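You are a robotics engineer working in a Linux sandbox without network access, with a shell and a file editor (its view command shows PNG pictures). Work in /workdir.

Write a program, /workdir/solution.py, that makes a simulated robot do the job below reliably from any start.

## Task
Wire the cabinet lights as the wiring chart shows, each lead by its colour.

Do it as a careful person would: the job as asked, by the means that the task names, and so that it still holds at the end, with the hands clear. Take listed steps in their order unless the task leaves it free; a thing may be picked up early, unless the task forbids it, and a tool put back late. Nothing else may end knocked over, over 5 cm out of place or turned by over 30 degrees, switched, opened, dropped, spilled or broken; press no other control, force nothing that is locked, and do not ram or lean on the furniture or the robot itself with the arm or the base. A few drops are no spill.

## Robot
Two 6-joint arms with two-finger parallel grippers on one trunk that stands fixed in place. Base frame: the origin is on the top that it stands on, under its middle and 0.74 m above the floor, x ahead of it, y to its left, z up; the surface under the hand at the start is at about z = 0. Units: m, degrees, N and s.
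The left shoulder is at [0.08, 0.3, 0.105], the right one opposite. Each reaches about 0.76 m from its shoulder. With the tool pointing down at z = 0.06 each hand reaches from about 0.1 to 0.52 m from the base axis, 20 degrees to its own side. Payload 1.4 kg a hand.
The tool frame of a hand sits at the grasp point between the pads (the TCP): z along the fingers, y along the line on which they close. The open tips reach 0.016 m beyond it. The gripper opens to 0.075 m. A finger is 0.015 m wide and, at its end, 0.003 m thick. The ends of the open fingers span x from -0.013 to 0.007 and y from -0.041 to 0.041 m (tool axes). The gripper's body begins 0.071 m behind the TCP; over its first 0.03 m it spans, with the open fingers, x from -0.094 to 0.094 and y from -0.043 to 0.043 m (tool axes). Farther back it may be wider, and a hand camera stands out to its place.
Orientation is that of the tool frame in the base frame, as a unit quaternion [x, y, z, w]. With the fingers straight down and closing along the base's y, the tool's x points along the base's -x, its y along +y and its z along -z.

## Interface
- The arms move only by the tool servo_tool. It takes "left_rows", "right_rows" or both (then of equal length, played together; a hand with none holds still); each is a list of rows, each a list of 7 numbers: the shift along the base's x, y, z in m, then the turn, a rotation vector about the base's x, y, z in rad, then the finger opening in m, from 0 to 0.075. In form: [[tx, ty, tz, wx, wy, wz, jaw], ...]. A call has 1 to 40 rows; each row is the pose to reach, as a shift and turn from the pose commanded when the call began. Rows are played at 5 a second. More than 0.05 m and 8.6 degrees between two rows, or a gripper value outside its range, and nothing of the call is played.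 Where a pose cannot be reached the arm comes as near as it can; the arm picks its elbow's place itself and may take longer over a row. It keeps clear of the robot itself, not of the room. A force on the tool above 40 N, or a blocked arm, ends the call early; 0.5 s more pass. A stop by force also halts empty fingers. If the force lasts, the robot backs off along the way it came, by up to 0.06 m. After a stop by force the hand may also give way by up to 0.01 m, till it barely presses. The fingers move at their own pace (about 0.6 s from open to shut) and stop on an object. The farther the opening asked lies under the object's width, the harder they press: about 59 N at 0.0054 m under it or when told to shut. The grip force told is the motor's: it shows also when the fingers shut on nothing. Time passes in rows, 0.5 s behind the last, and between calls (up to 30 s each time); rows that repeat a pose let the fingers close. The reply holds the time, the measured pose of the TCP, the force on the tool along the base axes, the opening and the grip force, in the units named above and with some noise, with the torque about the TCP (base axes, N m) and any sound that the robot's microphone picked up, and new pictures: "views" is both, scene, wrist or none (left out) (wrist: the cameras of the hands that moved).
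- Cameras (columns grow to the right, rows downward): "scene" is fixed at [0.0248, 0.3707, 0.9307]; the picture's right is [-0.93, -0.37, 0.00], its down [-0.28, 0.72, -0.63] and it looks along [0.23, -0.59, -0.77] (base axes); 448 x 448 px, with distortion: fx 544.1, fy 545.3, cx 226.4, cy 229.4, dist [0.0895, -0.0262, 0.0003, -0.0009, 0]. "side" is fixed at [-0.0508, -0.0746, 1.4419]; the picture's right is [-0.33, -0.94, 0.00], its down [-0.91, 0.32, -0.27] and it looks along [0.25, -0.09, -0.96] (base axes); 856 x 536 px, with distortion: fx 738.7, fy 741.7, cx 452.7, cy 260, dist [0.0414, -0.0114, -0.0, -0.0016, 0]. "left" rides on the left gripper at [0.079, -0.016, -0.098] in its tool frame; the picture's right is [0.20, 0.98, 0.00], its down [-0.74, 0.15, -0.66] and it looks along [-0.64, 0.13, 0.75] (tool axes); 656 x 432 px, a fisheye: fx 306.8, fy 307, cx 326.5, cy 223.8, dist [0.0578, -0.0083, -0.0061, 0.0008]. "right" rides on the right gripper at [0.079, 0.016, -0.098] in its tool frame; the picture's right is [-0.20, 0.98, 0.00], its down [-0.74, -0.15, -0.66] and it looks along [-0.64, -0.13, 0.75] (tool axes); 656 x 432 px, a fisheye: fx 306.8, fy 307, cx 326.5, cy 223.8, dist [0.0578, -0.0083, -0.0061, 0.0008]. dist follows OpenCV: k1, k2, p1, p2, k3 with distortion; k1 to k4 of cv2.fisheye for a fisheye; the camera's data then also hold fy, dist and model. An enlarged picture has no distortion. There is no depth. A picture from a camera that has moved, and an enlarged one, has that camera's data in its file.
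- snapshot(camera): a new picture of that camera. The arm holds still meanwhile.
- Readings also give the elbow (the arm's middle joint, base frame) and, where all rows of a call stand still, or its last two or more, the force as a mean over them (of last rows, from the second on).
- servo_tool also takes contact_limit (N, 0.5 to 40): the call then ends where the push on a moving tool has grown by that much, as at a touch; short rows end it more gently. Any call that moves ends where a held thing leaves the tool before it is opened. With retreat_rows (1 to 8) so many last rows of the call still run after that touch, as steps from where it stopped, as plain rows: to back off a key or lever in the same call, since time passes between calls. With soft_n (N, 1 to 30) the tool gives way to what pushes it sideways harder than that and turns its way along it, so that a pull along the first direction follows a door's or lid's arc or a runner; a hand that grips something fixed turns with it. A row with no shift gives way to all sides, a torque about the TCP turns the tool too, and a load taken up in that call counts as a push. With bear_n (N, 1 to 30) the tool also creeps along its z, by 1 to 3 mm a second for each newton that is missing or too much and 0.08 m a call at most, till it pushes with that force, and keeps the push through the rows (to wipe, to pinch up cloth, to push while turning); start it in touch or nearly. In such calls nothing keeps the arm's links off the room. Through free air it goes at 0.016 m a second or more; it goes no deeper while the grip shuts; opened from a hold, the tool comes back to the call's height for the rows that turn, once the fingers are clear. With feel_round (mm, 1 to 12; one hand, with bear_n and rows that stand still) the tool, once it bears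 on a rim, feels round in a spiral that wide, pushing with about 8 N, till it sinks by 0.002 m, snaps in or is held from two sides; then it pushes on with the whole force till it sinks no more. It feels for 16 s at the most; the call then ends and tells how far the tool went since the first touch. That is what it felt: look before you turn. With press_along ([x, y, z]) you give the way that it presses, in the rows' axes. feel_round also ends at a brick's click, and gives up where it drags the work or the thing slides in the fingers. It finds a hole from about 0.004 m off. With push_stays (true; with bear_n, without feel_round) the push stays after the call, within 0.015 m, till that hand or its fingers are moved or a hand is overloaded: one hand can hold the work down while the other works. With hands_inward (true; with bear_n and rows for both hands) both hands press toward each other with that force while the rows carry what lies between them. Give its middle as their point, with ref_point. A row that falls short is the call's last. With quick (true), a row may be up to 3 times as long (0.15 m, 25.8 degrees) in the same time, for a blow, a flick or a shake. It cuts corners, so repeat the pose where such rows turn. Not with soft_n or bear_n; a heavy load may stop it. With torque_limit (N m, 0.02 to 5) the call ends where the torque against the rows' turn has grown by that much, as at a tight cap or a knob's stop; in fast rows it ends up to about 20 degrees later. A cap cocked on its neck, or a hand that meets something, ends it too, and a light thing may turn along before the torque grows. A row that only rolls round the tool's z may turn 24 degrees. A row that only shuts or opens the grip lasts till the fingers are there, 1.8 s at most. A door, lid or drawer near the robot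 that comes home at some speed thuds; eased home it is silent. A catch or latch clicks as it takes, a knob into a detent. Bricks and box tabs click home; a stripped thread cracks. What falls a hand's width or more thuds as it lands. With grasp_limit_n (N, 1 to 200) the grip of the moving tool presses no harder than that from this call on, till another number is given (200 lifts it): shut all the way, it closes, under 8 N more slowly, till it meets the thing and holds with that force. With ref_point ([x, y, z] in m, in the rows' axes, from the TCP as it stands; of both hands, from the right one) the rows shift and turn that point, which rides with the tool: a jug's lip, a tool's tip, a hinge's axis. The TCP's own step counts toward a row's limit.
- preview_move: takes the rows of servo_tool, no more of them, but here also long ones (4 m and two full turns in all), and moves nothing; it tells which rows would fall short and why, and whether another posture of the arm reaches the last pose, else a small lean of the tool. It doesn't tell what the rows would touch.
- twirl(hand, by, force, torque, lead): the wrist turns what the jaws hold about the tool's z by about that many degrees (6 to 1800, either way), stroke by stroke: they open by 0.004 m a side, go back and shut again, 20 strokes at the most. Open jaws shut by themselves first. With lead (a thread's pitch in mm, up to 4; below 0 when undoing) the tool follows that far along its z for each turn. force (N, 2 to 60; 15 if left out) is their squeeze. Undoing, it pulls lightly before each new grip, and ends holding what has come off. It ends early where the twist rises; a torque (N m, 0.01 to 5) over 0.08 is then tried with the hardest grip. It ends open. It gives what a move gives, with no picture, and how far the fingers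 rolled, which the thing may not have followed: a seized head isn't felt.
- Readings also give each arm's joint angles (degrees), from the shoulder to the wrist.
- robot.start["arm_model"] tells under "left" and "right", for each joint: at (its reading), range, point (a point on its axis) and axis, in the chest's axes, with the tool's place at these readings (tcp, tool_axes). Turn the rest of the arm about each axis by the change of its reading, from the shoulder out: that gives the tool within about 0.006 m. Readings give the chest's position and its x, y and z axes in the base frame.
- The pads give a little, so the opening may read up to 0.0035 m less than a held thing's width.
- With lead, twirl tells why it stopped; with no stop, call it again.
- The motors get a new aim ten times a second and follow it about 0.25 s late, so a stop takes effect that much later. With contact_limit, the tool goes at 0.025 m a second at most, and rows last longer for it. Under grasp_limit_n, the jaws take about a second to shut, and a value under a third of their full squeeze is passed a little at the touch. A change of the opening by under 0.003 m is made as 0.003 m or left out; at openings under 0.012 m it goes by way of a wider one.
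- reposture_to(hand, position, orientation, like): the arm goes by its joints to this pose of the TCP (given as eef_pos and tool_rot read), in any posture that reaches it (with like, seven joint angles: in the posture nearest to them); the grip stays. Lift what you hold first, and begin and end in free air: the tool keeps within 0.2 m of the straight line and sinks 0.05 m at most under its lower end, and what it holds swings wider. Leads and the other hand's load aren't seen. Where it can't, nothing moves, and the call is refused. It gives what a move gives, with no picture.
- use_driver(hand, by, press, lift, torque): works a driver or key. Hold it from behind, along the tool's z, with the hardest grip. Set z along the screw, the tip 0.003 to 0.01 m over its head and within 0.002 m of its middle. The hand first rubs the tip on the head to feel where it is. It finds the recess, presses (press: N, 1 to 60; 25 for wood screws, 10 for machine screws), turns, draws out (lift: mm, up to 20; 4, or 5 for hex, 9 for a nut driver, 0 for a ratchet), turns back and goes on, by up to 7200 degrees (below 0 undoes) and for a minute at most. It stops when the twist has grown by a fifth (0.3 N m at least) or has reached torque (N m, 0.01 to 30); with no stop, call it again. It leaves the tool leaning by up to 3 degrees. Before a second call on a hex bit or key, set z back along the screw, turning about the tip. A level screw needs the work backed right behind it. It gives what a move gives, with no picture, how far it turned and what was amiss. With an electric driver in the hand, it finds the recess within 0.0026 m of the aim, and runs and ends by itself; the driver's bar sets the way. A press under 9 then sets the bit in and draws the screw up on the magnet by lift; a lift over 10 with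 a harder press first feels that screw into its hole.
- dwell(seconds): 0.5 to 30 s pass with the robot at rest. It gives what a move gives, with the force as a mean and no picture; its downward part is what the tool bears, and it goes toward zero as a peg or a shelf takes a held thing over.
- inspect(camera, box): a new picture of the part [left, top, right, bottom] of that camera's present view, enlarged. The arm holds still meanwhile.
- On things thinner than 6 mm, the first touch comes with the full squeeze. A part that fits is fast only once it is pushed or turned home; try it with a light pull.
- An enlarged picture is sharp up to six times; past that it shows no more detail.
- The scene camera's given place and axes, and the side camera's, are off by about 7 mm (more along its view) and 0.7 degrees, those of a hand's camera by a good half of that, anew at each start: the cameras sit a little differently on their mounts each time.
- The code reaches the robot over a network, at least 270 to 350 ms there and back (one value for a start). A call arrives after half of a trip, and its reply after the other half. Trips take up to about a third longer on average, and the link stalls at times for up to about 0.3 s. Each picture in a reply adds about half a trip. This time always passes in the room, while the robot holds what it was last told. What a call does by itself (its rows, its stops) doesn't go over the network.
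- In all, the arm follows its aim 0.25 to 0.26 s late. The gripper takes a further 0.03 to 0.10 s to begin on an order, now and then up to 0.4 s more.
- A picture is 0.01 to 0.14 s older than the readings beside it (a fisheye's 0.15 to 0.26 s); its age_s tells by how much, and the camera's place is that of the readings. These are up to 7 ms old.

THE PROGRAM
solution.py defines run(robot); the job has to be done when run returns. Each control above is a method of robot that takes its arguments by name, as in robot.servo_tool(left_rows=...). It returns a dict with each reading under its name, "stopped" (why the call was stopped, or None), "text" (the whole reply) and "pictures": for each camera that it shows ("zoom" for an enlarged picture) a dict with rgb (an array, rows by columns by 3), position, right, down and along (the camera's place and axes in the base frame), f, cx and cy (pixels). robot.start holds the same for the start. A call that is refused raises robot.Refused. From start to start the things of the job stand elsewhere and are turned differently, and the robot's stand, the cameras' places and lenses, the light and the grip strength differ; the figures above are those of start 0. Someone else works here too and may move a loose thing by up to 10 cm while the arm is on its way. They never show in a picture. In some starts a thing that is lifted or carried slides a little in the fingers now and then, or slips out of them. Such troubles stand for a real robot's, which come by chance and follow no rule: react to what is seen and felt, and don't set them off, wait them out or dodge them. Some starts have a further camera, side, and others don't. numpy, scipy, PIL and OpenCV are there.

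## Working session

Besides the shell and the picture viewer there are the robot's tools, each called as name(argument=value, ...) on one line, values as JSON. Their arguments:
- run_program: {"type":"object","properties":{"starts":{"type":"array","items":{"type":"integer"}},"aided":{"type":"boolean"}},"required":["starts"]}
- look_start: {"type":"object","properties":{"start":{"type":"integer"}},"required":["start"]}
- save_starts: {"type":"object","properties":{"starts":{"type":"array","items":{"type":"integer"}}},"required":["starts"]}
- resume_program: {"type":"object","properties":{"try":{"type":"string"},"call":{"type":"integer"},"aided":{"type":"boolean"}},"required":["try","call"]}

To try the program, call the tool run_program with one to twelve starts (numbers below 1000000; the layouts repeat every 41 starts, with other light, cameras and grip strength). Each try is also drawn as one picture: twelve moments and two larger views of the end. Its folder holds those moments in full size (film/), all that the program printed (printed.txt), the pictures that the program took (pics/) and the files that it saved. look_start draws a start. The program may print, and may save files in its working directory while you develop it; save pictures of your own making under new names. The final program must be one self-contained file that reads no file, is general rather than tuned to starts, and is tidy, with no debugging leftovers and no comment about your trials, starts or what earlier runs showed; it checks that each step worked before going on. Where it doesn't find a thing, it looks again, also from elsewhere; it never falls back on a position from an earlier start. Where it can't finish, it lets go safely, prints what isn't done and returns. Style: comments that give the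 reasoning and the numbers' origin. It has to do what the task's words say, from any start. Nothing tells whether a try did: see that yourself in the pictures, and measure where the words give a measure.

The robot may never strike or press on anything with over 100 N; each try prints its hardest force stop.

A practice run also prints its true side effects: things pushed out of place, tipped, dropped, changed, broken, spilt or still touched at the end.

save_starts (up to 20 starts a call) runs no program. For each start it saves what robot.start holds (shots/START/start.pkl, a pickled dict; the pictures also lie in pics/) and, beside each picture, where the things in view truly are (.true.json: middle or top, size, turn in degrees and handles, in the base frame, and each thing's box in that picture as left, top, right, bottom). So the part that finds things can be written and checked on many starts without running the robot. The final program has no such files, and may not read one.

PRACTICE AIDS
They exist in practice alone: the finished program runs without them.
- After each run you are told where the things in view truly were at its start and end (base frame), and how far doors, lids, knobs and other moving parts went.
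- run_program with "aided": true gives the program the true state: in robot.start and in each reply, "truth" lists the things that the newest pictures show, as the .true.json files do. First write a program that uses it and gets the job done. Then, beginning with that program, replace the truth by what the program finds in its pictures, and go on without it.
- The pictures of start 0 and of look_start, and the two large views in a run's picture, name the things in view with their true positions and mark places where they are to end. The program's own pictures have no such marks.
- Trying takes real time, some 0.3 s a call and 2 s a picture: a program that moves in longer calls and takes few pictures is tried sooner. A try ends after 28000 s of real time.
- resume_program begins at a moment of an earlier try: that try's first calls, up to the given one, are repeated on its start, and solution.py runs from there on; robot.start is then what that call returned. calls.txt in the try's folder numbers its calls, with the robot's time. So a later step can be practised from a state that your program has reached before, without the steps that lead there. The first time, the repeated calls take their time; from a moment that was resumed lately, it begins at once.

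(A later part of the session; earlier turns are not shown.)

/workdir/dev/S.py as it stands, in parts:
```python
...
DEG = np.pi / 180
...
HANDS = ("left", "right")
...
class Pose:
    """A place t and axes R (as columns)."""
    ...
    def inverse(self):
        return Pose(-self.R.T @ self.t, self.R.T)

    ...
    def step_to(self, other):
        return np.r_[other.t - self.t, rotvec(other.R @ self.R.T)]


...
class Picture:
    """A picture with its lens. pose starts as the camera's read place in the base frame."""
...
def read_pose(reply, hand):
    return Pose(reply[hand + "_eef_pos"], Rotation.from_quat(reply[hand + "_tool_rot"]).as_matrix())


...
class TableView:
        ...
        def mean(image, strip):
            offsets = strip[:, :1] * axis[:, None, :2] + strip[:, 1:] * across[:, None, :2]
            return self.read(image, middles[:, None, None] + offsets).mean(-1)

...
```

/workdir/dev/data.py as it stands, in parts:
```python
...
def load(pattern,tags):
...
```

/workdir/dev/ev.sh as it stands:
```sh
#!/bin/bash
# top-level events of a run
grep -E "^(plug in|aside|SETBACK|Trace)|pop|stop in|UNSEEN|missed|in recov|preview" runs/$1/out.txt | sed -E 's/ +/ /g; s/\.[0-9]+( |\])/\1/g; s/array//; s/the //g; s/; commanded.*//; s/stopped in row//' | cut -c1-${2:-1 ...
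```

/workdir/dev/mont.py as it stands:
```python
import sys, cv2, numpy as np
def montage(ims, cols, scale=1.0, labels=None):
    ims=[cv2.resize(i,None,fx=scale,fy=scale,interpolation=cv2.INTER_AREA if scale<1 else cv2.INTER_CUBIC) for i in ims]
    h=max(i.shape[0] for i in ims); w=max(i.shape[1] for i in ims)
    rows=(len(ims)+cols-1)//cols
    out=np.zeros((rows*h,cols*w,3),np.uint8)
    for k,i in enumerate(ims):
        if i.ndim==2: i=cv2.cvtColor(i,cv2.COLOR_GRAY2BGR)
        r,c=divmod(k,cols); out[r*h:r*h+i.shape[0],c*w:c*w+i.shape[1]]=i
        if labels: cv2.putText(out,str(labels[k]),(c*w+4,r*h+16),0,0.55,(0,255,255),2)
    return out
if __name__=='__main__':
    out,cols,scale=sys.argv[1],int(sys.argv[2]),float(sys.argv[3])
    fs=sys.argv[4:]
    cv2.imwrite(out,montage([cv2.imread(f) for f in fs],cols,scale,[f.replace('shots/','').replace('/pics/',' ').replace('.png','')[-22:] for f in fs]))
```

```bash
cd /workdir; for s in 0 25 16 12; do echo "== $s"; bash dev/ev.sh 020_start$s 140; done
```

```text
== 0
plug in 19 red [ -81 -148] SHORT BAR IN right 22 0 False []
plug in 57 red [-65. -28.] LONG BAR LINK right 22 0 True []
 stop in push right arm was stopped:  4 (right hand): force on tool passed its limit at 68 N (readings are from after stop)
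 missed 79 [-7 0 -1] [ 0 1 -0]
SETBACK 81 red plug has moved in fingers
 missed 84 [ 5 -2 6] [-0 -1 0]
plug in 89 red [ -75 -163] LONG BAR LINK right 22 0 True []
plug in 127 black [-123 258] DIMMER IN right 22 0 False []
SETBACK 137 something is in right hand's way
plug in 142 white [-209 -166] DIMMER OUT right 22 0 False []
plug in 180 white [-183 -231] LONG BAR IN right 22 0 False []
plug in 218 black [-126 254] DIMMER IN right 22 0 True []
SETBACK 228 something is in right hand's way
aside 236 black grey [-123 258] hold -13 0 right 0 10 to 0 [-97. 205] -0.0
aside 248 grey None [ -59. -170] hold -51 0 right 180 0 to 21 [ -71 -120] 50.0
aside 264 grey None [ -99 -109] hold -13 0 right 0 10 to 0 [-67. 90] -0.0
plug in 283 grey [-69 93] SPOT IN right 30 0 False []
plug in 319 grey [-174 128] DRIVER A left 22 0 False []
SETBACK 329 grey plug has moved in fingers
plug in 340 grey [-77 262] DRIVER A right 22 0 True []
plug in 377 black [-98 207] DIMMER IN right 22 0 False []
plug in 417 black [-180 333. ] DRIVER B right 22 0 True []
SETBACK 451 black plug has not stayed in DRIVER B
plug in 469 black [ -2. 187.] DRIVER B right 36 0 True []
SETBACK 471 black plug no longer lies there
aside 490 black None [ -0 206] hold -22 0 right 0 22 to 0 [-37. 224] -0.0
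SETBACK 492 black lead no longer lies there
plug in 511 black [ -2. 182] DRIVER B right 36 0 True []
SETBACK 513 black plug no longer lies there
aside 532 black None [ -0 164. ] hold -22 0 right 0 22 to 0 [-37. 144.] -0.0
SETBACK 534 black lead no longer lies there
aside 553 black None [ -1 206] hold -22 0 right 0 22 to 0 [-37. 224] -0.0
SETBACK 555 black lead no longer lies there
aside 574 black None [ -2. 186] hold -13 0 right 0 33 to 0 [-37. 144] -0.0
 text 584 heard: pop | stops so far: 1, hardest at 68 N
plug in 609 black [-32 138] DRIVER B right 22 0 False []
== 25
plug in 20 grey [-51 169] SPOT IN left 22 0 False []
SETBACK 30 something is in left hand's way
plug in 35 grey [-53 171. ] SPOT IN left 22 0 False []
plug in 71 grey [-98 68] DRIVER A left 22 0 False []
SETBACK 101 grey plug has not stayed in DRIVER A
aside 108 grey None [ 0. 266.] hold -22 0 left 0 22 to 0 [-37. 304] -0.0
 text 116 heard: pop
plug in 141 grey [-18. 319] DRIVER A left 22 0 False []
plug in 176 black [-168 256. ] DIMMER IN left 22 0 True [([-0 , -0.1511, 0. ])]
plug in 208 black [-97 265] DRIVER B left 22 0 False []
aside 246 white red [ -23 -244] hold -13 0 right 0 10 to 0 [ -37. -164] -0.0
plug in 258 red [-96 -96] SHORT BAR IN right 22 0 False []
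plug in 293 red [-88 -79] LONG BAR LINK right 22 0 False []
plug in 335 white [ -36 -158] DIMMER OUT right 22 0 False [([-0 , 0.0761, 0. ])]
SETBACK 345 something is in right hand's way
plug in 350 white [ -37. -159] DIMMER OUT right 22 0 False [([-0 , 0.0761, 0. ])]
plug in 381 white [-108. -147] LONG BAR IN right 22 0 False []
== 16
plug in 21 grey [-87 101] SPOT IN left 22 0 False []
aside 63 grey None [-126 66] hold -51 0 left 0 10 to 0 [-67. 146] -0.0
plug in 75 grey [-64 133] DRIVER A left 22 0 False []
plug in 108 black [-111 204. ] DIMMER IN left 22 0 False []
plug in 147 black [-223 324] DRIVER B left 22 0 False []
aside 188 white red [ -54. -267.] hold -13 0 right 0 10 to 0 [ -37. -167.] -0.0
plug in 203 red [-67 -54] SHORT BAR IN right 22 0 False []
plug in 232 red [-92 -78] LONG BAR LINK right 22 0 False []
plug in 260 white [ -39 -162] DIMMER OUT right 22 0 False []
SETBACK 270 something is in right hand's way
plug in 278 white [ -41 -163] DIMMER OUT right 22 0 False [([-0 , 0.0761, 0. ])]
SETBACK 288 something is in right hand's way
aside 296 white None [ -41 -163] hold -13 0 right 0 22 to 0 [ -37. -123] -0.0
plug in 315 white [ -36 -119] DIMMER OUT right 22 0 False [([-0 , 0.0761, 0. ])]
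SETBACK 325 something is in right hand's way
plug in 333 white [ -36 -120. ] DIMMER OUT right 22 0 False [([-0 , 0.0761, 0. ])]
plug in 368 white [-127 -222] LONG BAR IN right 22 0 False []
 missed 380 [-6 47 0] [12 3 1]
 missed 381 [-8. 37 7] [10 3 1. ]
SETBACK 381 right arm did not get there
 text 382 heard: pop, pop
 missed 382 [ 17 -74. -6] [-20. -6 -2]
 missed 383 [ 1 -7 2] [-2 -0 0]
 in recovery right arm did not get there
plug in 411 red [ -14 -218] SHORT BAR IN right 22 0 True []
plug in 447 red [ -29 -108] LONG BAR LINK right 22 0 False []
plug in 482 white [ -76 -158] LONG BAR IN right 22 0 False []
aside 539 grey None [ -0 264. ] hold -13 0 left 0 33 to 0 [-37. 324.] -0.0
 text 549 heard: pop
 UNSEEN 556 left 0 6.9
SETBACK 556 rail is not to be seen
plug in 560 grey [-35 334. ] DRIVER A left 22 0 False []
aside 620 red None [ -1 -203] hold -22 0 right 0 22 to 0 [ -37. -243] -0.0
 text 630 heard: pop
plug in 655 red [ -33 -262] LONG BAR LINK right 22 0 False []
== 12
plug in 20 red [ -40 -159] SHORT BAR IN right 22 0 False []
plug in 49 red [-64 -58] LONG BAR LINK right 22 0 False []
plug in 82 white [-125 -243] DIMMER OUT right 22 0 False []
plug in 120 white [-219 -221] LONG BAR IN left 22 0 False []
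aside 163 grey black [-34 108] hold -13 0 left 0 10 to 0 [-37. 228] -0.0
plug in 175 black [-109 263] DIMMER IN left 22 0 False []
plug in 210 black [-105 353] DRIVER B left 22 0 False []
plug in 248 grey [-43 230] SPOT IN left 22 0 False [([-0 , 0.1395, 0. ])]
plug in 305 grey [-102 164] DRIVER A left 22 0 False []
SETBACK 319 grey plug has moved in fingers
plug in 326 grey [-73. 259] DRIVER A left 22 0 True []
SETBACK 331 grey plug is not between fingers
plug in 336 grey [-69. 257] DRIVER A left 22 0 False []
SETBACK 346 something is in left hand's way
aside 351 grey None [-69 257] hold -13 0 left 0 10 to 0 [-37. 297] -0.0
 missed 361 [1 6 0] [ 1 -0 -0]
 missed 364 [-1 -5 3] [-1 0 0]
plug in 369 grey [-38 289. ] DRIVER A left 22 0 False []
plug in 434 red [ -2. -199] LONG BAR LINK right 36 0 True []
SETBACK 436 red plug no longer lies there
plug in 453 red [ -2 -199. ] LONG BAR LINK right 36 0 True []
SETBACK 455 red plug no longer lies there
aside 472 red None [ 2 -181] hold -120 0 right 0 10 to 0 [ -37. -160.] -0.0
 text 482 heard: pop
plug in 507 red [ -65 -166] LONG BAR LINK right 22 0 False []
 UNSEEN 542 right 0 0.0
 preview 543 right hand would fall short: row 1 (row 1: joint 4 at its end (1 is at shoulder); short by 0 m and 53 degrees; no clear posture
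 UNSEEN 547 left 0 0.0
 preview 549 right hand would fall short: row 1 (row 1: joint 4 at its end (1 is at shoulder); short by 0 m and 56 degrees; another posture 
 preview 550 right hand would fall short: row 1 (row 1: joint 4 at its end (1 is at shoulder); short by 0 m and 57 degrees; another posture 
 preview 551 right hand would fall short: row 1 (row 1: joint 4 at its end (1 is at shoulder); short by 0 m and 51 degrees; another posture 
 preview 552 right hand would fall short: row 1 (row 1: joint 4 at its end (1 is at shoulder); short by 0 m and 103 degrees; another posture
 preview 553 right hand would fall short: row 1 (row 1: joint 4 at its end (1 is at shoulder); short by 0 m and 107 degrees; another posture
 preview 555 left hand would fall short: row 1 (row 1: arm would meet robot's body; short by 0 m and 42 degrees; no clear posture reaches la
 preview 557 right hand would fall short: row 1 (row 1: joint 4 at its end (1 is at shoulder); short by 0 m and 110 degrees; another posture
 preview 559 left hand would fall short: row 1 (row 1: arm would meet robot's body; short by 0 m and 34 degrees; no clear posture reaches la
 UNSEEN 568 left 0 0.0
 preview 569 left hand would fall short: row 1 (row 1: arm would meet robot's body; short by 0 m and 45 degrees; no clear posture reaches la
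 preview 570 left hand would fall short: row 1 (row 1: arm would meet robot's body; short by 0 m and 89 degrees; no clear posture reaches la
 preview 574 left hand would fall short: row 1, 2, 3 (row 1: arm would meet robot's body; short by 0 m and 15 degrees; another posture of ar
 preview 575 left hand would fall short: row 1, 2, 3 (row 1: arm would meet robot's body; short by 0 m and 10 degrees; another posture of ar
 preview 576 left hand would fall short: row 1, 2, 3, 4 (row 1: arm would meet robot's body; short by 0 m and 4 degrees; another posture of 
 preview 577 left hand would fall short: row 1, 2, 3 (row 1: arm would meet robot's body; short by 0 m and 15 degrees; another posture of ar
 preview 578 left hand would fall short: row 1, 2, 3 (row 1: arm would meet robot's body; short by 0 m and 10 degrees; another posture of ar
 preview 579 left hand would fall short: row 1, 2, 3, 4 (row 1: arm would meet robot's body; short by 0 m and 4 degrees; another posture of 
 preview 580 left hand would fall short: row 1, 2, 3 (row 1: arm would meet robot's body; short by 0 m and 16 degrees; another posture of ar
 preview 581 left hand would fall short: row 1, 2, 3 (row 1: arm would meet robot's body; short by 0 m and 13 degrees; another posture of ar
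 preview 582 left hand would fall short: row 1, 2, 3, 4 (row 1: arm would meet robot's body; short by 0 m and 9 degrees; another posture of 
 preview 583 left hand would fall short: row 1, 2, 3 (row 1: arm would meet robot's body; short by 0 m and 16 degrees; another posture of ar
 preview 584 left hand would fall short: row 1, 2, 3 (row 1: arm would meet robot's body; short by 0 m and 13 degrees; another posture of ar
 preview 585 left hand would fall short: row 1, 2, 3, 4 (row 1: arm would meet robot's body; short by 0 m and 9 degrees; another posture of 
 preview 586 left hand would fall short: row 1, 2, 3 (row 1: arm would meet robot's body; short by 0 m and 17 degrees; another posture of ar
 preview 587 left hand would fall short: row 1, 2, 3 (row 1: arm would meet robot's body; short by 0 m and 14 degrees; another posture of ar
 preview 588 left hand would fall short: row 1, 2, 3, 4 (row 1: arm would meet robot's body; short by 0 m and 11 degrees; another posture of
 preview 589 left hand would fall short: row 1, 2, 3 (row 1: arm would meet robot's body; short by 0 m and 17 degrees; another posture of ar
 preview 590 left hand would fall short: row 1, 2, 3 (row 1: arm would meet robot's body; short by 0 m and 14 degrees; another posture of ar
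 preview 591 left hand would fall short: row 1, 2, 3, 4 (row 1: arm would meet robot's body; short by 0 m and 11 degrees; another posture of
SETBACK 591 no hand reaches a grey plug
 preview 592 left hand would fall short: row 1 (row 1: arm would meet robot's body; short by 0 m and 13 degrees; no clear posture reaches la
 preview 593 left hand would fall short: row 1 (row 1: arm would meet robot's body; short by 0 m and 28 degrees; no clear posture reaches la
 UNSEEN 596 left 0 0.0
 preview 597 left hand would fall short: row 1 (row 1: arm would meet robot's body; short by 0 m and 29 degrees; no clear posture reaches la
 preview 598 left hand would fall short: row 1 (row 1: arm would meet robot's body; short by 0 m and 60 degrees; no clear posture reaches la
 UNSEEN 609 left 0 0.0
 UNSEEN 612 left 0 0.0
 preview 613 left hand would fall short: row 1, 2, 3, 4 (row 1: arm would meet robot's body; short by 0 m and 26 degrees; another posture of
 preview 614 left hand would fall short: row 1, 2, 3, 4 (row 1: arm would meet robot's body; short by 0 m and 26 degrees; another posture of
 preview 616 right hand would fall short: row 2, 3 (row 2: arm would meet other arm; short by 0 m and 0 degrees; another posture of arm reac
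 preview 618 left hand would fall short: row 1, 2, 3 (row 1: arm would meet robot's body; short by 0 m and 22 degrees; another posture of ar
 preview 619 left hand would fall short: row 2, 3 (row 2: arm would meet robot's body; short by 0 m and 0 degrees; another posture of arm re
 preview 621 right hand would fall short: row 2, 3, 4 (row 2: arm would meet robot's body; short by 0 m and 0 degrees; another posture of ar
 preview 623 left hand would fall short: row 1, 2, 3 (row 1: arm would meet robot's body; short by 0 m and 28 degrees; another posture of ar
 preview 624 left hand would fall short: row 1, 2, 3, 4 (row 1: arm would meet robot's body; short by 0 m and 6 degrees; another posture of 
 preview 625 left hand would fall short: row 2, 3, 4 (row 2: arm would meet robot's body; short by 0 m and 0 degrees; another posture of arm
aside 627 grey None [-348 210] hold -51 0 right 0 22 to 16 [-176 220] 50.0
 UNSEEN 629 right 0 0.0
SETBACK 629 grey lead no longer lies there
 preview 636 right hand would fall short: row 1 (row 1: joint 4 at its end (1 is at shoulder); short by 0 m and 56 degrees; another posture 
 preview 637 right hand would fall short: row 1 (row 1: joint 4 at its end (1 is at shoulder); short by 0 m and 56 degrees; another posture 
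 preview 638 right hand would fall short: row 1 (row 1: joint 4 at its end (1 is at shoulder); short by 0 m and 51 degrees; another posture 
 preview 639 right hand would fall short: row 1 (row 1: joint 4 at its end (1 is at shoulder); short by 0 m and 102 degrees; another posture
 preview 640 right hand would fall short: row 1 (row 1: joint 4 at its end (1 is at shoulder); short by 0 m and 107 degrees; another posture
 preview 642 left hand would fall short: row 1 (row 1: arm would meet robot's body; short by 0 m and 42 degrees; no clear posture reaches la
 preview 644 right hand would fall short: row 1 (row 1: joint 4 at its end (1 is at shoulder); short by 0 m and 111 degrees; another posture
 preview 646 left hand would fall short: row 1 (row 1: arm would meet robot's body; short by 0 m and 34 degrees; no clear posture reaches la
aside 659 grey None [ -0 258] hold -60 0 left 0 10 to 0 [-37. 298] -0.0
 text 665 heard: pop | stops so far: 1, hardest at 61 N |  8 (left hand): force on tool passed its limit at 61 N (readings are from after st
SETBACK 665 left arm was stopped:  8 (left hand): force on tool passed its limit at 61 N (readings are from after stop)
 in recovery left arm was stopped:  6 (left hand): force on tool passed its limit at 48 N (readings are from after stop)
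aside 705 red None [ -1. -182] hold -51 0 right 0 10 to 0 [ -37. -160.] -0.0
SETBACK 707 red lead no longer lies there
aside 724 red None [ -2 -201] hold -13 0 right 0 33 to 0 [ -37. -241] -0.0
 text 731 heard: pop | stops so far: 2, hardest at 61 N
```

```bash
cd /workdir; cat dev/data.py dev/show.py; cat dev/t18.py; nproc; ls runs | tail -30 | tr '\n' ' '
```

```text
from S import *
import pickle,glob
np.set_printoptions(suppress=True,linewidth=200,precision=2)
def load(pattern,tags):
    for r in sorted(glob.glob('/workdir/runs/'+pattern)):
        try: N=pickle.load(open(r+'/notes.pkl','rb'))
        except FileNotFoundError: continue
        L=pickle.load(open(r+'/log.pkl','rb'))
        for n in N:
            if n['tag'] not in tags: continue
            ps=[Picture(list(L[n['n']+i][2]['pictures'].values())[0]) for i in range(n['k'])]
            tool=Pose(*n['tool'])
            for p in ps: p.pose=Pose(*n['cam']); blank_out_hand(p,tool,n['opening'],0.02)
            rail=Pose([*n['state'][:2],0],rot(Z*n['state'][2]))
            T=[]
            for t in n['truth'] or []:
                if 'plug' in t['name']:
                    R=rot(Z*((t['yaw']+90)*DEG-n['state'][2])); T.append((t['name'].split()[0],Pose(rail.inverse()(t['centre'])+13*MM*R@X,R)))
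            yield r.split('/')[-1],n,ps,tool,T
def top(p,cell=1*MM,xs=(-0.4,0.06),ys=(-0.45,0.45),z=0.006):
    x,y=np.arange(*xs,cell),np.arange(*ys,cell)
    g=np.stack(np.broadcast_arrays(x[:,None],y[None],z),-1); px=p.project(g).astype(np.float32)
    return cv2.remap(p.rgb,px,None,cv2.INTER_LINEAR)*p.sees(px)[...,None].astype(np.uint8)
from data import *
from mont import montage
import sys
def draw(p,plug,colour,col,im):
    cam=p.pose; p.pose=plug.inverse()@cam
    try: pts=PlugModel(colour).outline(p)[0]; px=p.project(pts); b=p.project(np.array([[0,0,0],[0.01,0,0]]))
    finally: p.pose=cam
    for q in px: cv2.circle(im,tuple((q*16).astype(int)),16,col,-1,cv2.LINE_AA,4)
    cv2.circle(im,tuple((b[1]*16).astype(int)),30,col,-1,cv2.LINE_AA,4)
if __name__=='__main__':
    pat,tags,cols,scale=sys.argv[1],sys.argv[2].split(','),int(sys.argv[3]),float(sys.argv[4])
    lo,hi=(map(int,sys.argv[5].split('-')) if len(sys.argv)>5 else (0,9999))
    ims=[];lab=[]
    for r,n,ps,tool,T in load(pat,tags):
        if not lo<=n['n']<=hi: continue
        p=ps[-1]; im=p.rgb[...,::-1].copy()
        if n['tag'] in('survey','hover'): im=top(p,xs=(-0.33,0.07),ys=(p.pose.t[1]-0.3,p.pose.t[1]+0.3))[::-1,::-1,::-1].copy()
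        else:
            for q,col in zip(n['plugs'],((0,255,0),(0,200,255))): draw(p,Pose(*q),n['colour'],col,im)
        ims.append(im); lab.append(f"{r.split('start')[1]}:{n['n']} {n['tag']}")
    print(len(ims)); cv2.imwrite('dev/m.png',montage(ims[:36],cols,scale,lab))
from data import *
import sys
r,lo,hi=sys.argv[1],int(sys.argv[2]),int(sys.argv[3])
L=pickle.load(open('/workdir/runs/'+r+'/log.pkl','rb')); st=L[0][2]
aim={h:read_pose(st,h) for h in HANDS}; ch={h:Chain(st,h) for h in HANDS}; qp=None
for i,(name,k,o) in enumerate(L):
    if name!='servo_tool': continue
    h='left' if 'left_rows' in k else 'right'; R=np.array(k[h+'_rows'])
    aim[h]=read_pose(o,h) if o['stopped'] else aim[h].moved(R[-1,:6])
    if lo<=i<=hi:
        q=np.array(o[h+'_joint angles'])[Chain.JOINTS]*DEG
        qr,_=ch[h].solve(read_pose(o,h),q); qa,_=ch[h].solve(aim[h],qr)
        print(i,len(R),'q',q/DEG,'aim-read',(qa-qr)/DEG,np.round(read_pose(o,h).t*1000,1),o[h+'_wrist_force'],o[h+'_grip_width'])
2
004_start0 005_start0 006_start0 007_start0 008_start0 009_start0 010_start0 011_start0 012_start0 013_start0 014_start0 015_start0 017_start9 018_start1 018_start14 018_start25 018_start40 019_start0 019_start1 019_start14 019_start25 020_start0 020_start1 020_start12 020_start14 020_start16 020_start25 
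```

```bash
cd /workdir; for s in 1 0 25 14 16 12; do echo "== $s"; grep -E "^  check" runs/020_start$s/out.txt | sed -E 's/ +/ /g' | awk '{print}' | grep -E " 0\.[0-4][0-9]* \[| 0\.0 " | cut -c1-130; done
```

```text
== 1
 check 284 DRIVER A 0.0 [-0. 0. -0.] [0. 0. 0.] T(-23 5 -0.5; -89 93)
 check 352 DRIVER A 0.04 [-3. -0.4 -0. ] [ 0. -0.1 1. ] 
 check 368 LONG BAR LINK 0.02 [0. 0.1 0. ] [-0. 0.1 -0.3] 
 check 368 SHORT BAR IN 0.06 [-2.8 -0. -0.1] [-0. -0.2 0.2] 
== 0
 check 451 DRIVER B 0.0 [0.6 0.7 0.1] [ 0. 0.2 -1.3] T(-9 -10 1.5; -91 87)
 check 598 DRIVER B 0.0 [-0. 0. -0.] [0. 0. 0.] 
== 25
 check 101 DRIVER A 0.0 [ 0. -0. -0.] [0. 0. 0.] T(-4 -2 0.5; -89 91)
 check 123 DRIVER A 0.06 [-2.4 0.1 -0.1] [-0. -0.3 -0.3] 
 check 128 DRIVER B 0.03 [-2.8 0.1 -0.1] [-0. -0.1 -0.3] 
 check 128 DIMMER IN 0.11 [-1.6 -0.3 -0. ] [0. 0. 0.5] 
 check 133 DIMMER OUT 0.08 [-0.5 0.7 0. ] [-0. 0. -1.3] 
 check 133 LONG BAR IN 0.08 [-3.8 0. -0.1] [ 0. -0.1 0. ] 
 check 139 LONG BAR LINK 0.02 [-1.4 0. -0.1] [-0. -0.2 -0.2] 
 check 139 SHORT BAR IN 0.19 [-2.7 0.8 -0.4] [-0. -1.5 -3.4] 
== 14
== 16
 check 401 LONG BAR IN 0.07 [-3.6 -0.4 -0.1] [ 0. -0.1 1. ] 
 check 407 LONG BAR LINK 0.02 [-0. -0.1 -0. ] [ 0. -0.1 0.3] 
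 check 407 SHORT BAR IN 0.03 [-2.2 -0.1 -0. ] [ 0. -0. 0.3] 
 check 518 DRIVER A 0.0 [ 0. 0. -0.] [0. 0. 0.] T(3 2 1.5; -90 88)
 check 613 LONG BAR LINK 0.0 [-0. -0. 0.] [0. 0. 0.] T(0 2 0.5; -90 90)
 check 654 LONG BAR LINK 0.0 [-0. -0. 0.] [0. 0. 0.] 
== 12
 check 418 LONG BAR LINK 0.0 [ 0. 0. -0.] [0. 0. 0.] T(-12 5 0.5; -90 91)
 check 490 DRIVER A 0.0 [-0. 0. -0.] [0. 0. 0.] T(-21 5 0.5; -91 90)
 check 506 LONG BAR LINK 0.0 [-0. -0. -0.] [0. 0. 0.] 
 check 673 DRIVER A 0.19 [-2. -0.8 0.1] [-0. 0.3 1.9] T(-4 10 -10.5; -90 90)
 check 689 LONG BAR LINK 0.0 [0.6 0. 0.1] [-0. 0.2 0.3] T(-12 5 0.5; -90 91)
```

```bash
cd /workdir; cat > dev/t30.py <<'EOF'
from data import *
from mont import montage
import sys
want={'020_start1':[284],'020_start0':[451],'020_start25':[101],'020_start16':[518,613],'020_start12':[418,490]}
ims=[];lab=[]
for r,n,ps,tool,T in load('020_start*',['check']):
    if any(n['n']<=w<=n['n']+3 for w in want.get(r,[])):
        for p in ps:
            im=p.rgb[...,::-1].copy(); im[p.usable==0]//=2
            im=cv2.resize(im,(400,int(400*im.shape[0]/im.shape[1])))
            c=np.zeros((400,400,3),np.uint8); c[:im.shape[0]]=im
            ims.append(c); lab.append(f"{r[9:]}:{n['n']}")
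cv2.imwrite('dev/m.png',montage(ims,5,0.75,lab))
EOF
python dev/t30.py
```

```text
(no output)
```

View /workdir/dev/m.png

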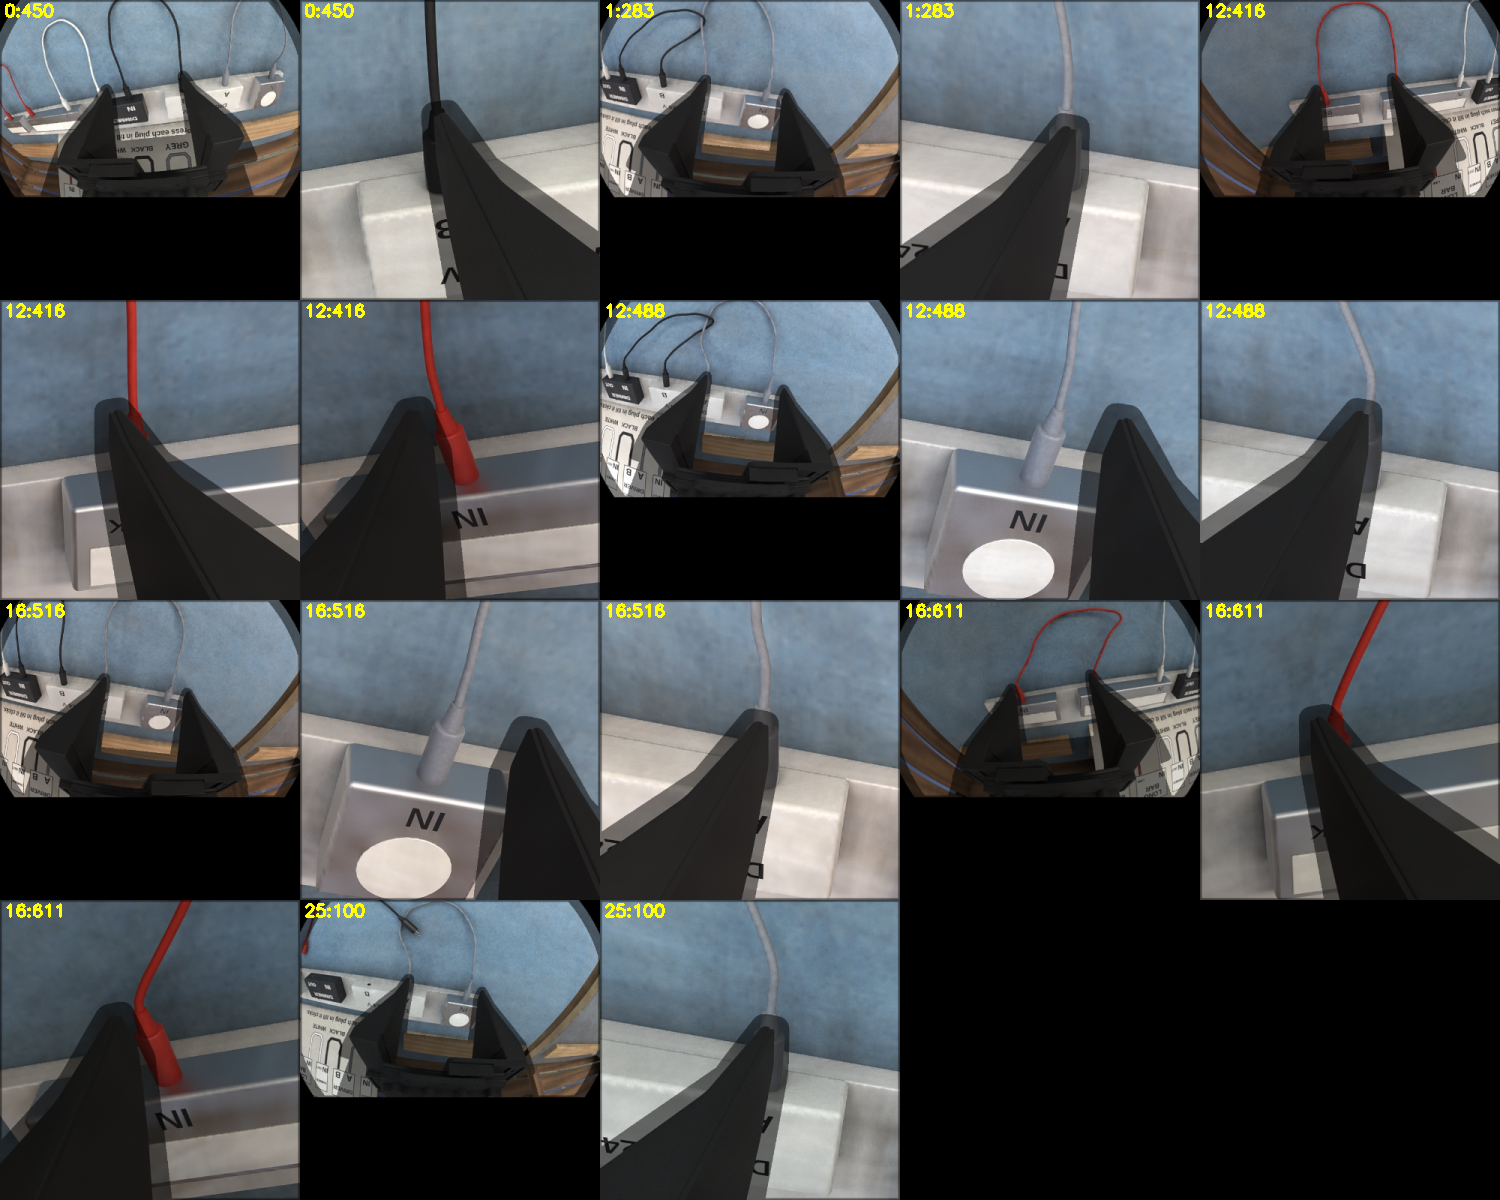

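```bash
cd /workdir; sed -n 1,45p runs/020_start16/out.txt | sed -E 's/ +/ /g' | cut -c1-140; python dev/t18.py 020_start16 22 55 | sed -E 's/ +/ /g' | cut -c1-190
```

```text
plugs 19 grey [(0.97, -88.0, 101.0, -3), (0.96, -86.0, 2.0, -3)]
 clutter [0.0, 0.0]
plug in 21 grey [-87.7 101.3] SPOT IN left 22.0 0.028 False []
 hover 23 0.99 [-3.8 -0.6 0.2] -1.8
 low 25 0.67 [0.2 0.3 0.3] [-0.1 -0.7 -0.2]
 settle 5 [2.7 0.2 1.1] [-0.6 -1. 0.8]
 shut 0.0109
 held 35 0.76 [0.9 0.3 1. ] [0.9 0.3 0.2] [ 0. -1.9 -0.2]
 settle 5 [-1. -0. -1.1] [ 0. 0. -0.]
 push 45 5 () [ 4.5 -0.7 1.2] [-0.1 -0.6 -0.3] T(-1 0 1.5; -89 88)
 push 46 11 () [ 8.3 -1. 1.4] [-0.4 0. -0.2] T(1 0 1.5; -89 87)
 load 47 [6.2 0.3 0.7] [-2.4 1.4 -0.5]
 push 48 16 ((0, 0),) [11. -1.1 0.7] [-0.5 0.2 -0.3] T(3 0 1.5; -89 87)
 text 49 heard: snap
 push 49 20 ((0, 0),) [15.3 -0.8 -0.6] [-0.8 -0.2 -0.2] T(7 0 0.5; -89 88)
 relax 50 True [11.4 -0.3 0.5] T(7 0 0.5; -89 89)
 check 56 SPOT IN 0.67 [ 0.8 -0.1 0.3] [-0. 0.7 0.3] T(7 -0 0.5; -89 89)
plugs 59 grey [(0.95, -126.0, 66.0, -81)]
 clutter [0.09, 0.09]
aside 63 grey None [-126.3 66.5] hold -51.0 0.028 left 0.0 10.0 to 0 [-67. 146.5] -0.0
 aside 65 0.97 [1.]
 settle 1 [ 0.6 -1.2 0.1] [-0.4 0.1 -0. ]
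 shut 0.0017
plugs 74 grey [(0.97, -65.0, 134.0, -21)]
 clutter [0.0, 0.0]
plug in 75 grey [-64.8 133.6] DRIVER A left 22.0 0.028 False []
 hover 77 0.98 [-1.7 0.5 0.1] 2.9
 low 79 0.75 [0.1 0.2 0.2] [-0.1 -0.3 -0.2]
 settle 3 [-0.2 0.3 0.4] [ 0. -0.7 0.7]
 shut 0.0109
 held 87 0.77 [0.5 0.3 0.3] [0.5 0.3 0.2] [ 0. -0.2 -0.1]
 settle 1 [-0.9 -0.2 -0.2] [-0.2 -0.4 0.1]
 push 93 5 () [4.8 0.5 0.8] [ 0.1 -0.5 -0. ] T(-4 2 1.5; -90 88)
 push 94 11 () [7.6 0.2 1.4] [0.1 0. 0. ] T(-2 2 1.5; -90 87)
 load 95 [6.2 0.4 0.6] [-1.8 0.3 -0.6]
 push 96 16 ((0, 0),) [10.3 1.1 0.4] [0.3 0.4 0.1] T(0 2 1.5; -90 86)
 text 97 heard: snap
 push 97 20 ((0, 0),) [14.8 1.6 0.1] [ 0.3 -0.3 0.1] T(4 2 1.5; -90 88)
 relax 98 True [11.1 -0.4 0.1] T(4 2 1.5; -90 88)
 check 104 DRIVER A 0.71 [1.3 0.4 0.1] [0. 0.5 0.3] T(4 2 1.5; -90 88)
plugs 107 black [(1.0, -112.0, 204.0, 21), (0.96, -217.0, 330.0, 54)]
 clutter [0.0, 0.0]
plug in 108 black [-111.6 204. ] DIMMER IN left 22.0 0.028 False []
 hover 110 1.0 [-2.8 0.4 -0.3] 1.5
 low 112 0.8 [-0.1 -0.1 0.4] [ 0.5 -1.2 0.1]
22 14 q [ 38.2 3.3 117.5 38. 104.2 28.9] aim-read [ 0.35 -0.02 0.21 -0.7 0.73 0.69] [330. 113.2 57.1] [1.9, -2.1, 0.4] 0.0274
24 6 q [ 38.8 4.4 122.6 31.1 104.2 28.4] aim-read [ 0.26 -0.01 0.51 -0.76 0.47 -0.11] [327.1 111.2 31.7] [-0.6, 1.7, 1.4] 0.0274
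27 4 q [ 39.4 4.8 123.8 29.9 104.3 28.5] aim-read [-0.15 0.4 0.31 -1.04 0.25 0.15] [323. 111.3 24.6] [-0.4, 0.3, 7.9] 0.0274
28 4 q [ 39.5 3.7 125.2 28.4 104.8 28.4] aim-read [-0.08 0.29 0.06 -0.86 0.67 -0.56] [322.8 111.7 25.1] [-0.2, -0.9, 5.4] 0.0274
29 4 q [ 39.5 4.1 124.7 28.9 104.6 28.2] aim-read [-0.06 0.4 -0.09 0.01 -0.08 -0.4 ] [323.1 111.3 24.8] [-2.6, 2.5, 4.1] 0.0274
30 4 q [ 39.5 4.4 124.3 29.2 104.6 28.1] aim-read [-0.08 0.41 -0.11 0.05 -0.08 -0.3 ] [323.2 111.2 24.7] [-4.1, 1.9, 5.6] 0.0274
31 4 q [ 39.5 4.7 124. 29.6 104.5 27.8] aim-read [-0.09 0.48 -0.19 0.15 -0.16 -0.39] [323.4 111.2 24.7] [-4.1, 2.8, 5.6] 0.0274
32 1 q [ 39.5 4.9 123.8 29.2 104. 27.8] aim-read [-0.11 0.11 0.19 0.26 0.28 -0.49] [324.3 108.6 24.6] [-2.7, 1.1, 3.1] 0.0109
33 22 q [-19.8 -7.3 120.7 43.4 85.9 -22.2] aim-read [ 0.05 -0.06 0.05 -0. -0.21 -0.31] [334.2 403.5 87.1] [-2.4, -0.9, -1.7] 0.0109
34 6 q [-19.7 -5. 127.3 34.5 85.9 -22.2] aim-read [-0.03 0.27 0.13 -0.85 -0.3 -0.37] [334.5 403.3 50. ] [-0.4, -0.2, 1.8] 0.0109
36 8 q [-15.5 9.2 113.1 35.3 87.1 -18.8] aim-read [ 0.03 0.34 -0.57 0.59 0.48 0.38] [400. 400.4 46.4] [-3.3, 0.0, -0.7] 0.0109
39 4 q [-14.8 10.3 111.7 36.4 88.2 -18. ] aim-read [ 0.08 0.13 -0.19 0.27 0.52 0.43] [402.4 399.4 46.8] [-3.6, -0.6, -0.5] 0.0109
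40 3 q [-14.6 11. 110.8 36.4 88.2 -17.7] aim-read [-0.03 0.15 -0.24 0.17 0.35 0.36] [406.7 398.7 47.1] [-3.5, -0.6, -1.2] 0.0109
41 3 q [-14.7 10.8 111. 36.4 88.2 -17.8] aim-read [-0.02 -0.44 0.38 -0.78 0.08 -0.38] [405.6 398.9 46.9] [3.9, 1.1, -0.4] 0.0109
42 3 q [-14.7 10.8 111.1 36.4 88.2 -17.8] aim-read [-0.06 -0.31 0.17 -0.51 0.09 -0.09] [405.6 398.9 46.9] [1.9, 1.2, -0.1] 0.0109
43 3 q [-14.7 10.7 111.1 36.4 88.2 -17.8] aim-read [-0.08 -0.12 0.05 -0.45 0.01 -0.1 ] [405.5 399. 47.5] [3.7, 0.1, -0.7] 0.0109
44 3 q [-14.6 10.7 111.1 36.4 88.2 -17.8] aim-read [-0.02 -0.25 0.23 -0.67 0.13 0.08] [405.5 398.8 47.4] [2.5, 0.5, 0.2] 0.0109
45 4 q [-14.5 11.2 110.6 35.8 87.9 -17.8] aim-read [ 0.04 0.21 -0.58 -3.65 -0.82 0.23] [410.4 398.1 47.3] [-8.3, -0.8, -2.4] 0.0109
46 4 q [-14.3 12.5 108.9 36.9 87.8 -17.5] aim-read [ 0.22 -0.07 -0.28 -8.01 -1.76 0.45] [414.3 397.7 47.6] [-11.7, 0.3, 0.0] 0.0109
48 4 q [-14.2 13.1 108.2 37.1 87.8 -17.5] aim-read [ 0.36 0.47 -0.42 -13.49 -2.88 0.32] [417.1 397.7 46.9] [-19.9, 0.4, 6.9] 0.0109
49 4 q [-14.2 13.9 107.6 36.7 87.6 -17.3] aim-read [ 0.59 0.6 -0.27 -16.32 -3.36 0.85] [421.3 397.9 45.4] [-22.7, -1.0, 14.9] 0.0109
50 9 q [-14. 13.2 108.2 36.8 88.6 -17.3] aim-read [-0.13 -0.1 -0.03 -0.2 0.23 0.11] [417.5 398.1 46.9] [-2.0, -0.1, -2.4] 0.0109
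51 1 q [-14. 13.1 108.3 36.8 88.6 -17.3] aim-read [-0.12 -0.06 -0.09 -0.17 0.23 0.12] [417.3 398.1 46.8] [2.6, 1.3, -0.2] 0.0241
52 6 q [-14.5 9.4 101.3 47.3 88.5 -17.3] aim-read [-0.1 -0.2 -0.27 0.51 -0.18 -0.4 ] [410.8 399.5 95.8] [-0.1, -0.7, -2.5] 0.0241
54 7 q [-5.5 12.2 87.9 75.8 92.3 -9.9] aim-read [0.05 0.01 0.16 0.22 0.53 0.6 ] [358.8 343.2 136.9] [-3.0, 0.0, -1.7] 0.0748
```

```bash
cd /workdir; cat > dev/t31.py <<'EOF'
from data import *
import sys
# creep after a reply: servo reading against the camera place of the following pictures
rows=[]
for r in sorted(glob.glob('/workdir/runs/020_*')):
    L=pickle.load(open(r+'/log.pkl','rb')); st=L[0][2]
    mounts={h:read_pose(st,h).inverse()@Picture(st['pictures'][h]).pose for h in HANDS}
    last=None
    for i,(name,k,o) in enumerate(L):
        if name=='servo_tool':
            h='left' if 'left_rows' in k else 'right'; last=(h,read_pose(o,h),o['time'],len(k[h+'_rows']),i); seq=[]
        elif name in('snapshot','inspect') and last and k['camera']==last[0]:
            d=list(o['pictures'].values())[0]
            axes=np.array([d['right'],d['down'],d['along']],float).T
            P=Pose(d['position'],Rotation.from_matrix(axes).as_matrix())@mounts[last[0]].inverse()
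            s=last[1].step_to(P); rows.append([i-last[4],last[3],*(s[:3]*1000),*(s[3:]/DEG)])
    del L
R=np.array(rows)
for k in (1,2,3):
    q=R[R[:,0]==k]; print(k,len(q),'mean',q[:,2:].mean(0),'sd',q[:,2:].std(0),'p95',np.percentile(np.abs(q[:,2:]),95,axis=0))
q=R[(R[:,0]==1)&(R[:,1]<=5)]; print(len(q),q[:,2:].std(0))
EOF
python dev/t31.py; python - <<'EOF'
import pickle
L=pickle.load(open('/workdir/runs/020_start16/log.pkl','rb'))
for i in (39,40,41): print(L[i][2]['text'],'\n',L[i][2]['left_eef_pos'],L[i][2]['left_tool_rot'],L[i][2]['left_joint angles'])
print(L[37][2]['text'], {k:v for k,v in L[37][2]['pictures']['left'].items() if k!='rgb'})
EOF
```

```text
1 690 mean [-0.07  0.03 -0.03  0.01  0.03  0.  ] sd [0.27 0.27 0.28 0.08 0.08 0.07] p95 [0.54 0.51 0.55 0.15 0.16 0.13]
2 254 mean [-0.07  0.04 -0.04  0.01  0.02  0.  ] sd [0.28 0.25 0.29 0.08 0.08 0.07] p95 [0.53 0.51 0.59 0.16 0.16 0.14]
3 46 mean [-0.01  0.   -0.06  0.04 -0.02 -0.  ] sd [0.21 0.19 0.21 0.07 0.07 0.07] p95 [0.37 0.32 0.42 0.17 0.14 0.13]
74 [0.24 0.24 0.24 0.07 0.07 0.07]
time: 65.8
left_eef_pos: [0.4024, 0.3994, 0.0468]
left_tool_rot: [0.03, 0.982, 0.038, 0.184]
left_wrist_force: [-3.6, -0.6, -0.5]
left_mean force: [-3.54, -0.08, -1.04]
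left_wrist_torque: [0.01, -0.06, -0.09]
left_grip_width: 0.0109
left_grasp_force: 49.7
left_joint angles: [-14.8, 10.3, 0.0, 111.7, 36.4, 88.2, -18.0]
left_elbow: [0.125, 0.3169, 0.3651]
right_eef_pos: [0.3115, -0.3422, 0.1752]
right_tool_rot: [0.112, 0.991, 0.0, 0.072]
right_wrist_force: [0.4, 0.4, 0.2]
right_mean force: [-0.62, -0.03, -0.42]
right_wrist_torque: [-0.01, -0.01, -0.05]
right_grip_width: 0.075
right_grasp_force: 0.0
right_joint angles: [-10.3, -0.6, 0.0, 92.9, 79.5, 89.4, 2.6]
right_elbow: [0.0771, -0.3028, 0.369]
left joints allow a turn about the tool's z of: [100.0, -140.0]
chest position: [0.0002, -0.0001, 0.105]
chest axes: [[1.0, 0.0, 0.0], [0.0, 1.0, 0.0], [0.0, 0.0, 1.0]] 
 [0.4024, 0.3994, 0.0468] [0.03, 0.982, 0.038, 0.184] [-14.8, 10.3, 0.0, 111.7, 36.4, 88.2, -18.0]
time: 67.2
left_eef_pos: [0.4067, 0.3987, 0.0471]
left_tool_rot: [0.03, 0.981, 0.038, 0.186]
left_wrist_force: [-3.5, -0.6, -1.2]
left_mean force: [-3.72, -0.39, -0.78]
left_wrist_torque: [-0.05, -0.03, -0.05]
left_grip_width: 0.0109
left_grasp_force: 49.9
left_joint angles: [-14.6, 11.0, 0.0, 110.8, 36.4, 88.2, -17.7]
left_elbow: [0.128, 0.318, 0.3641]
right_eef_pos: [0.3115, -0.3422, 0.1752]
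right_tool_rot: [0.112, 0.991, 0.0, 0.072]
right_wrist_force: [0.1, 0.3, 0.1]
right_mean force: [-0.51, -0.01, -0.05]
right_wrist_torque: [-0.03, -0.05, -0.03]
right_grip_width: 0.075
right_grasp_force: 0.0
right_joint angles: [-10.3, -0.6, 0.0, 92.9, 79.5, 89.4, 2.6]
right_elbow: [0.0771, -0.3028, 0.369]
left joints allow a turn about the tool's z of: [100.0, -140.0]
chest position: [0.0002, -0.0001, 0.105]
chest axes: [[1.0, 0.0, 0.0], [0.0, 1.0, 0.0], [0.0, 0.0, 1.0]] 
 [0.4067, 0.3987, 0.0471] [0.03, 0.981, 0.038, 0.186] [-14.6, 11.0, 0.0, 110.8, 36.4, 88.2, -17.7]
time: 68.7
left_eef_pos: [0.4056, 0.3989, 0.0469]
left_tool_rot: [0.029, 0.982, 0.037, 0.185]
left_wrist_force: [3.9, 1.1, -0.4]
left_mean force: [2.73, 1.05, -0.25]
left_wrist_torque: [-0.01, 0.03, -0.02]
left_grip_width: 0.0109
left_grasp_force: 49.6
left_joint angles: [-14.7, 10.8, 0.0, 111.0, 36.4, 88.2, -17.8]
left_elbow: [0.1271, 0.3179, 0.364]
right_eef_pos: [0.3115, -0.3422, 0.1752]
right_tool_rot: [0.112, 0.991, 0.0, 0.072]
right_wrist_force: [-1.4, 1.5, 0.2]
right_mean force: [-0.6, 0.0, -0.25]
right_wrist_torque: [-0.05, 0.03, 0.0]
right_grip_width: 0.075
right_grasp_force: 0.1
right_joint angles: [-10.3, -0.6, 0.0, 92.9, 79.5, 89.4, 2.6]
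right_elbow: [0.0771, -0.3028, 0.369]
left joints allow a turn about the tool's z of: [100.0, -140.0]
chest position: [0.0002, -0.0001, 0.105]
chest axes: [[1.0, 0.0, 0.0], [0.0, 1.0, 0.0], [0.0, 0.0, 1.0]] 
 [0.4056, 0.3989, 0.0469] [0.029, 0.982, 0.037, 0.185] [-14.7, 10.8, 0.0, 111.0, 36.4, 88.2, -17.8]
taken {'position': array([0.2896, 0.3847, 0.1069]), 'right': array([-0.1375,  0.9905,  0.001 ]), 'down': array([0.4421, 0.0604, 0.8949]), 'along': array([ 0.8863,  0.1235, -0.4462]), 'f': 306.8, 'cx': 326.5, 'cy': 223.8, 'fy': 307.0, 'dist': array([ 0.0578, -0.0083, -0.0061,  0.0008]), 'model': 'fisheye', 'age_s': 0.198}
```

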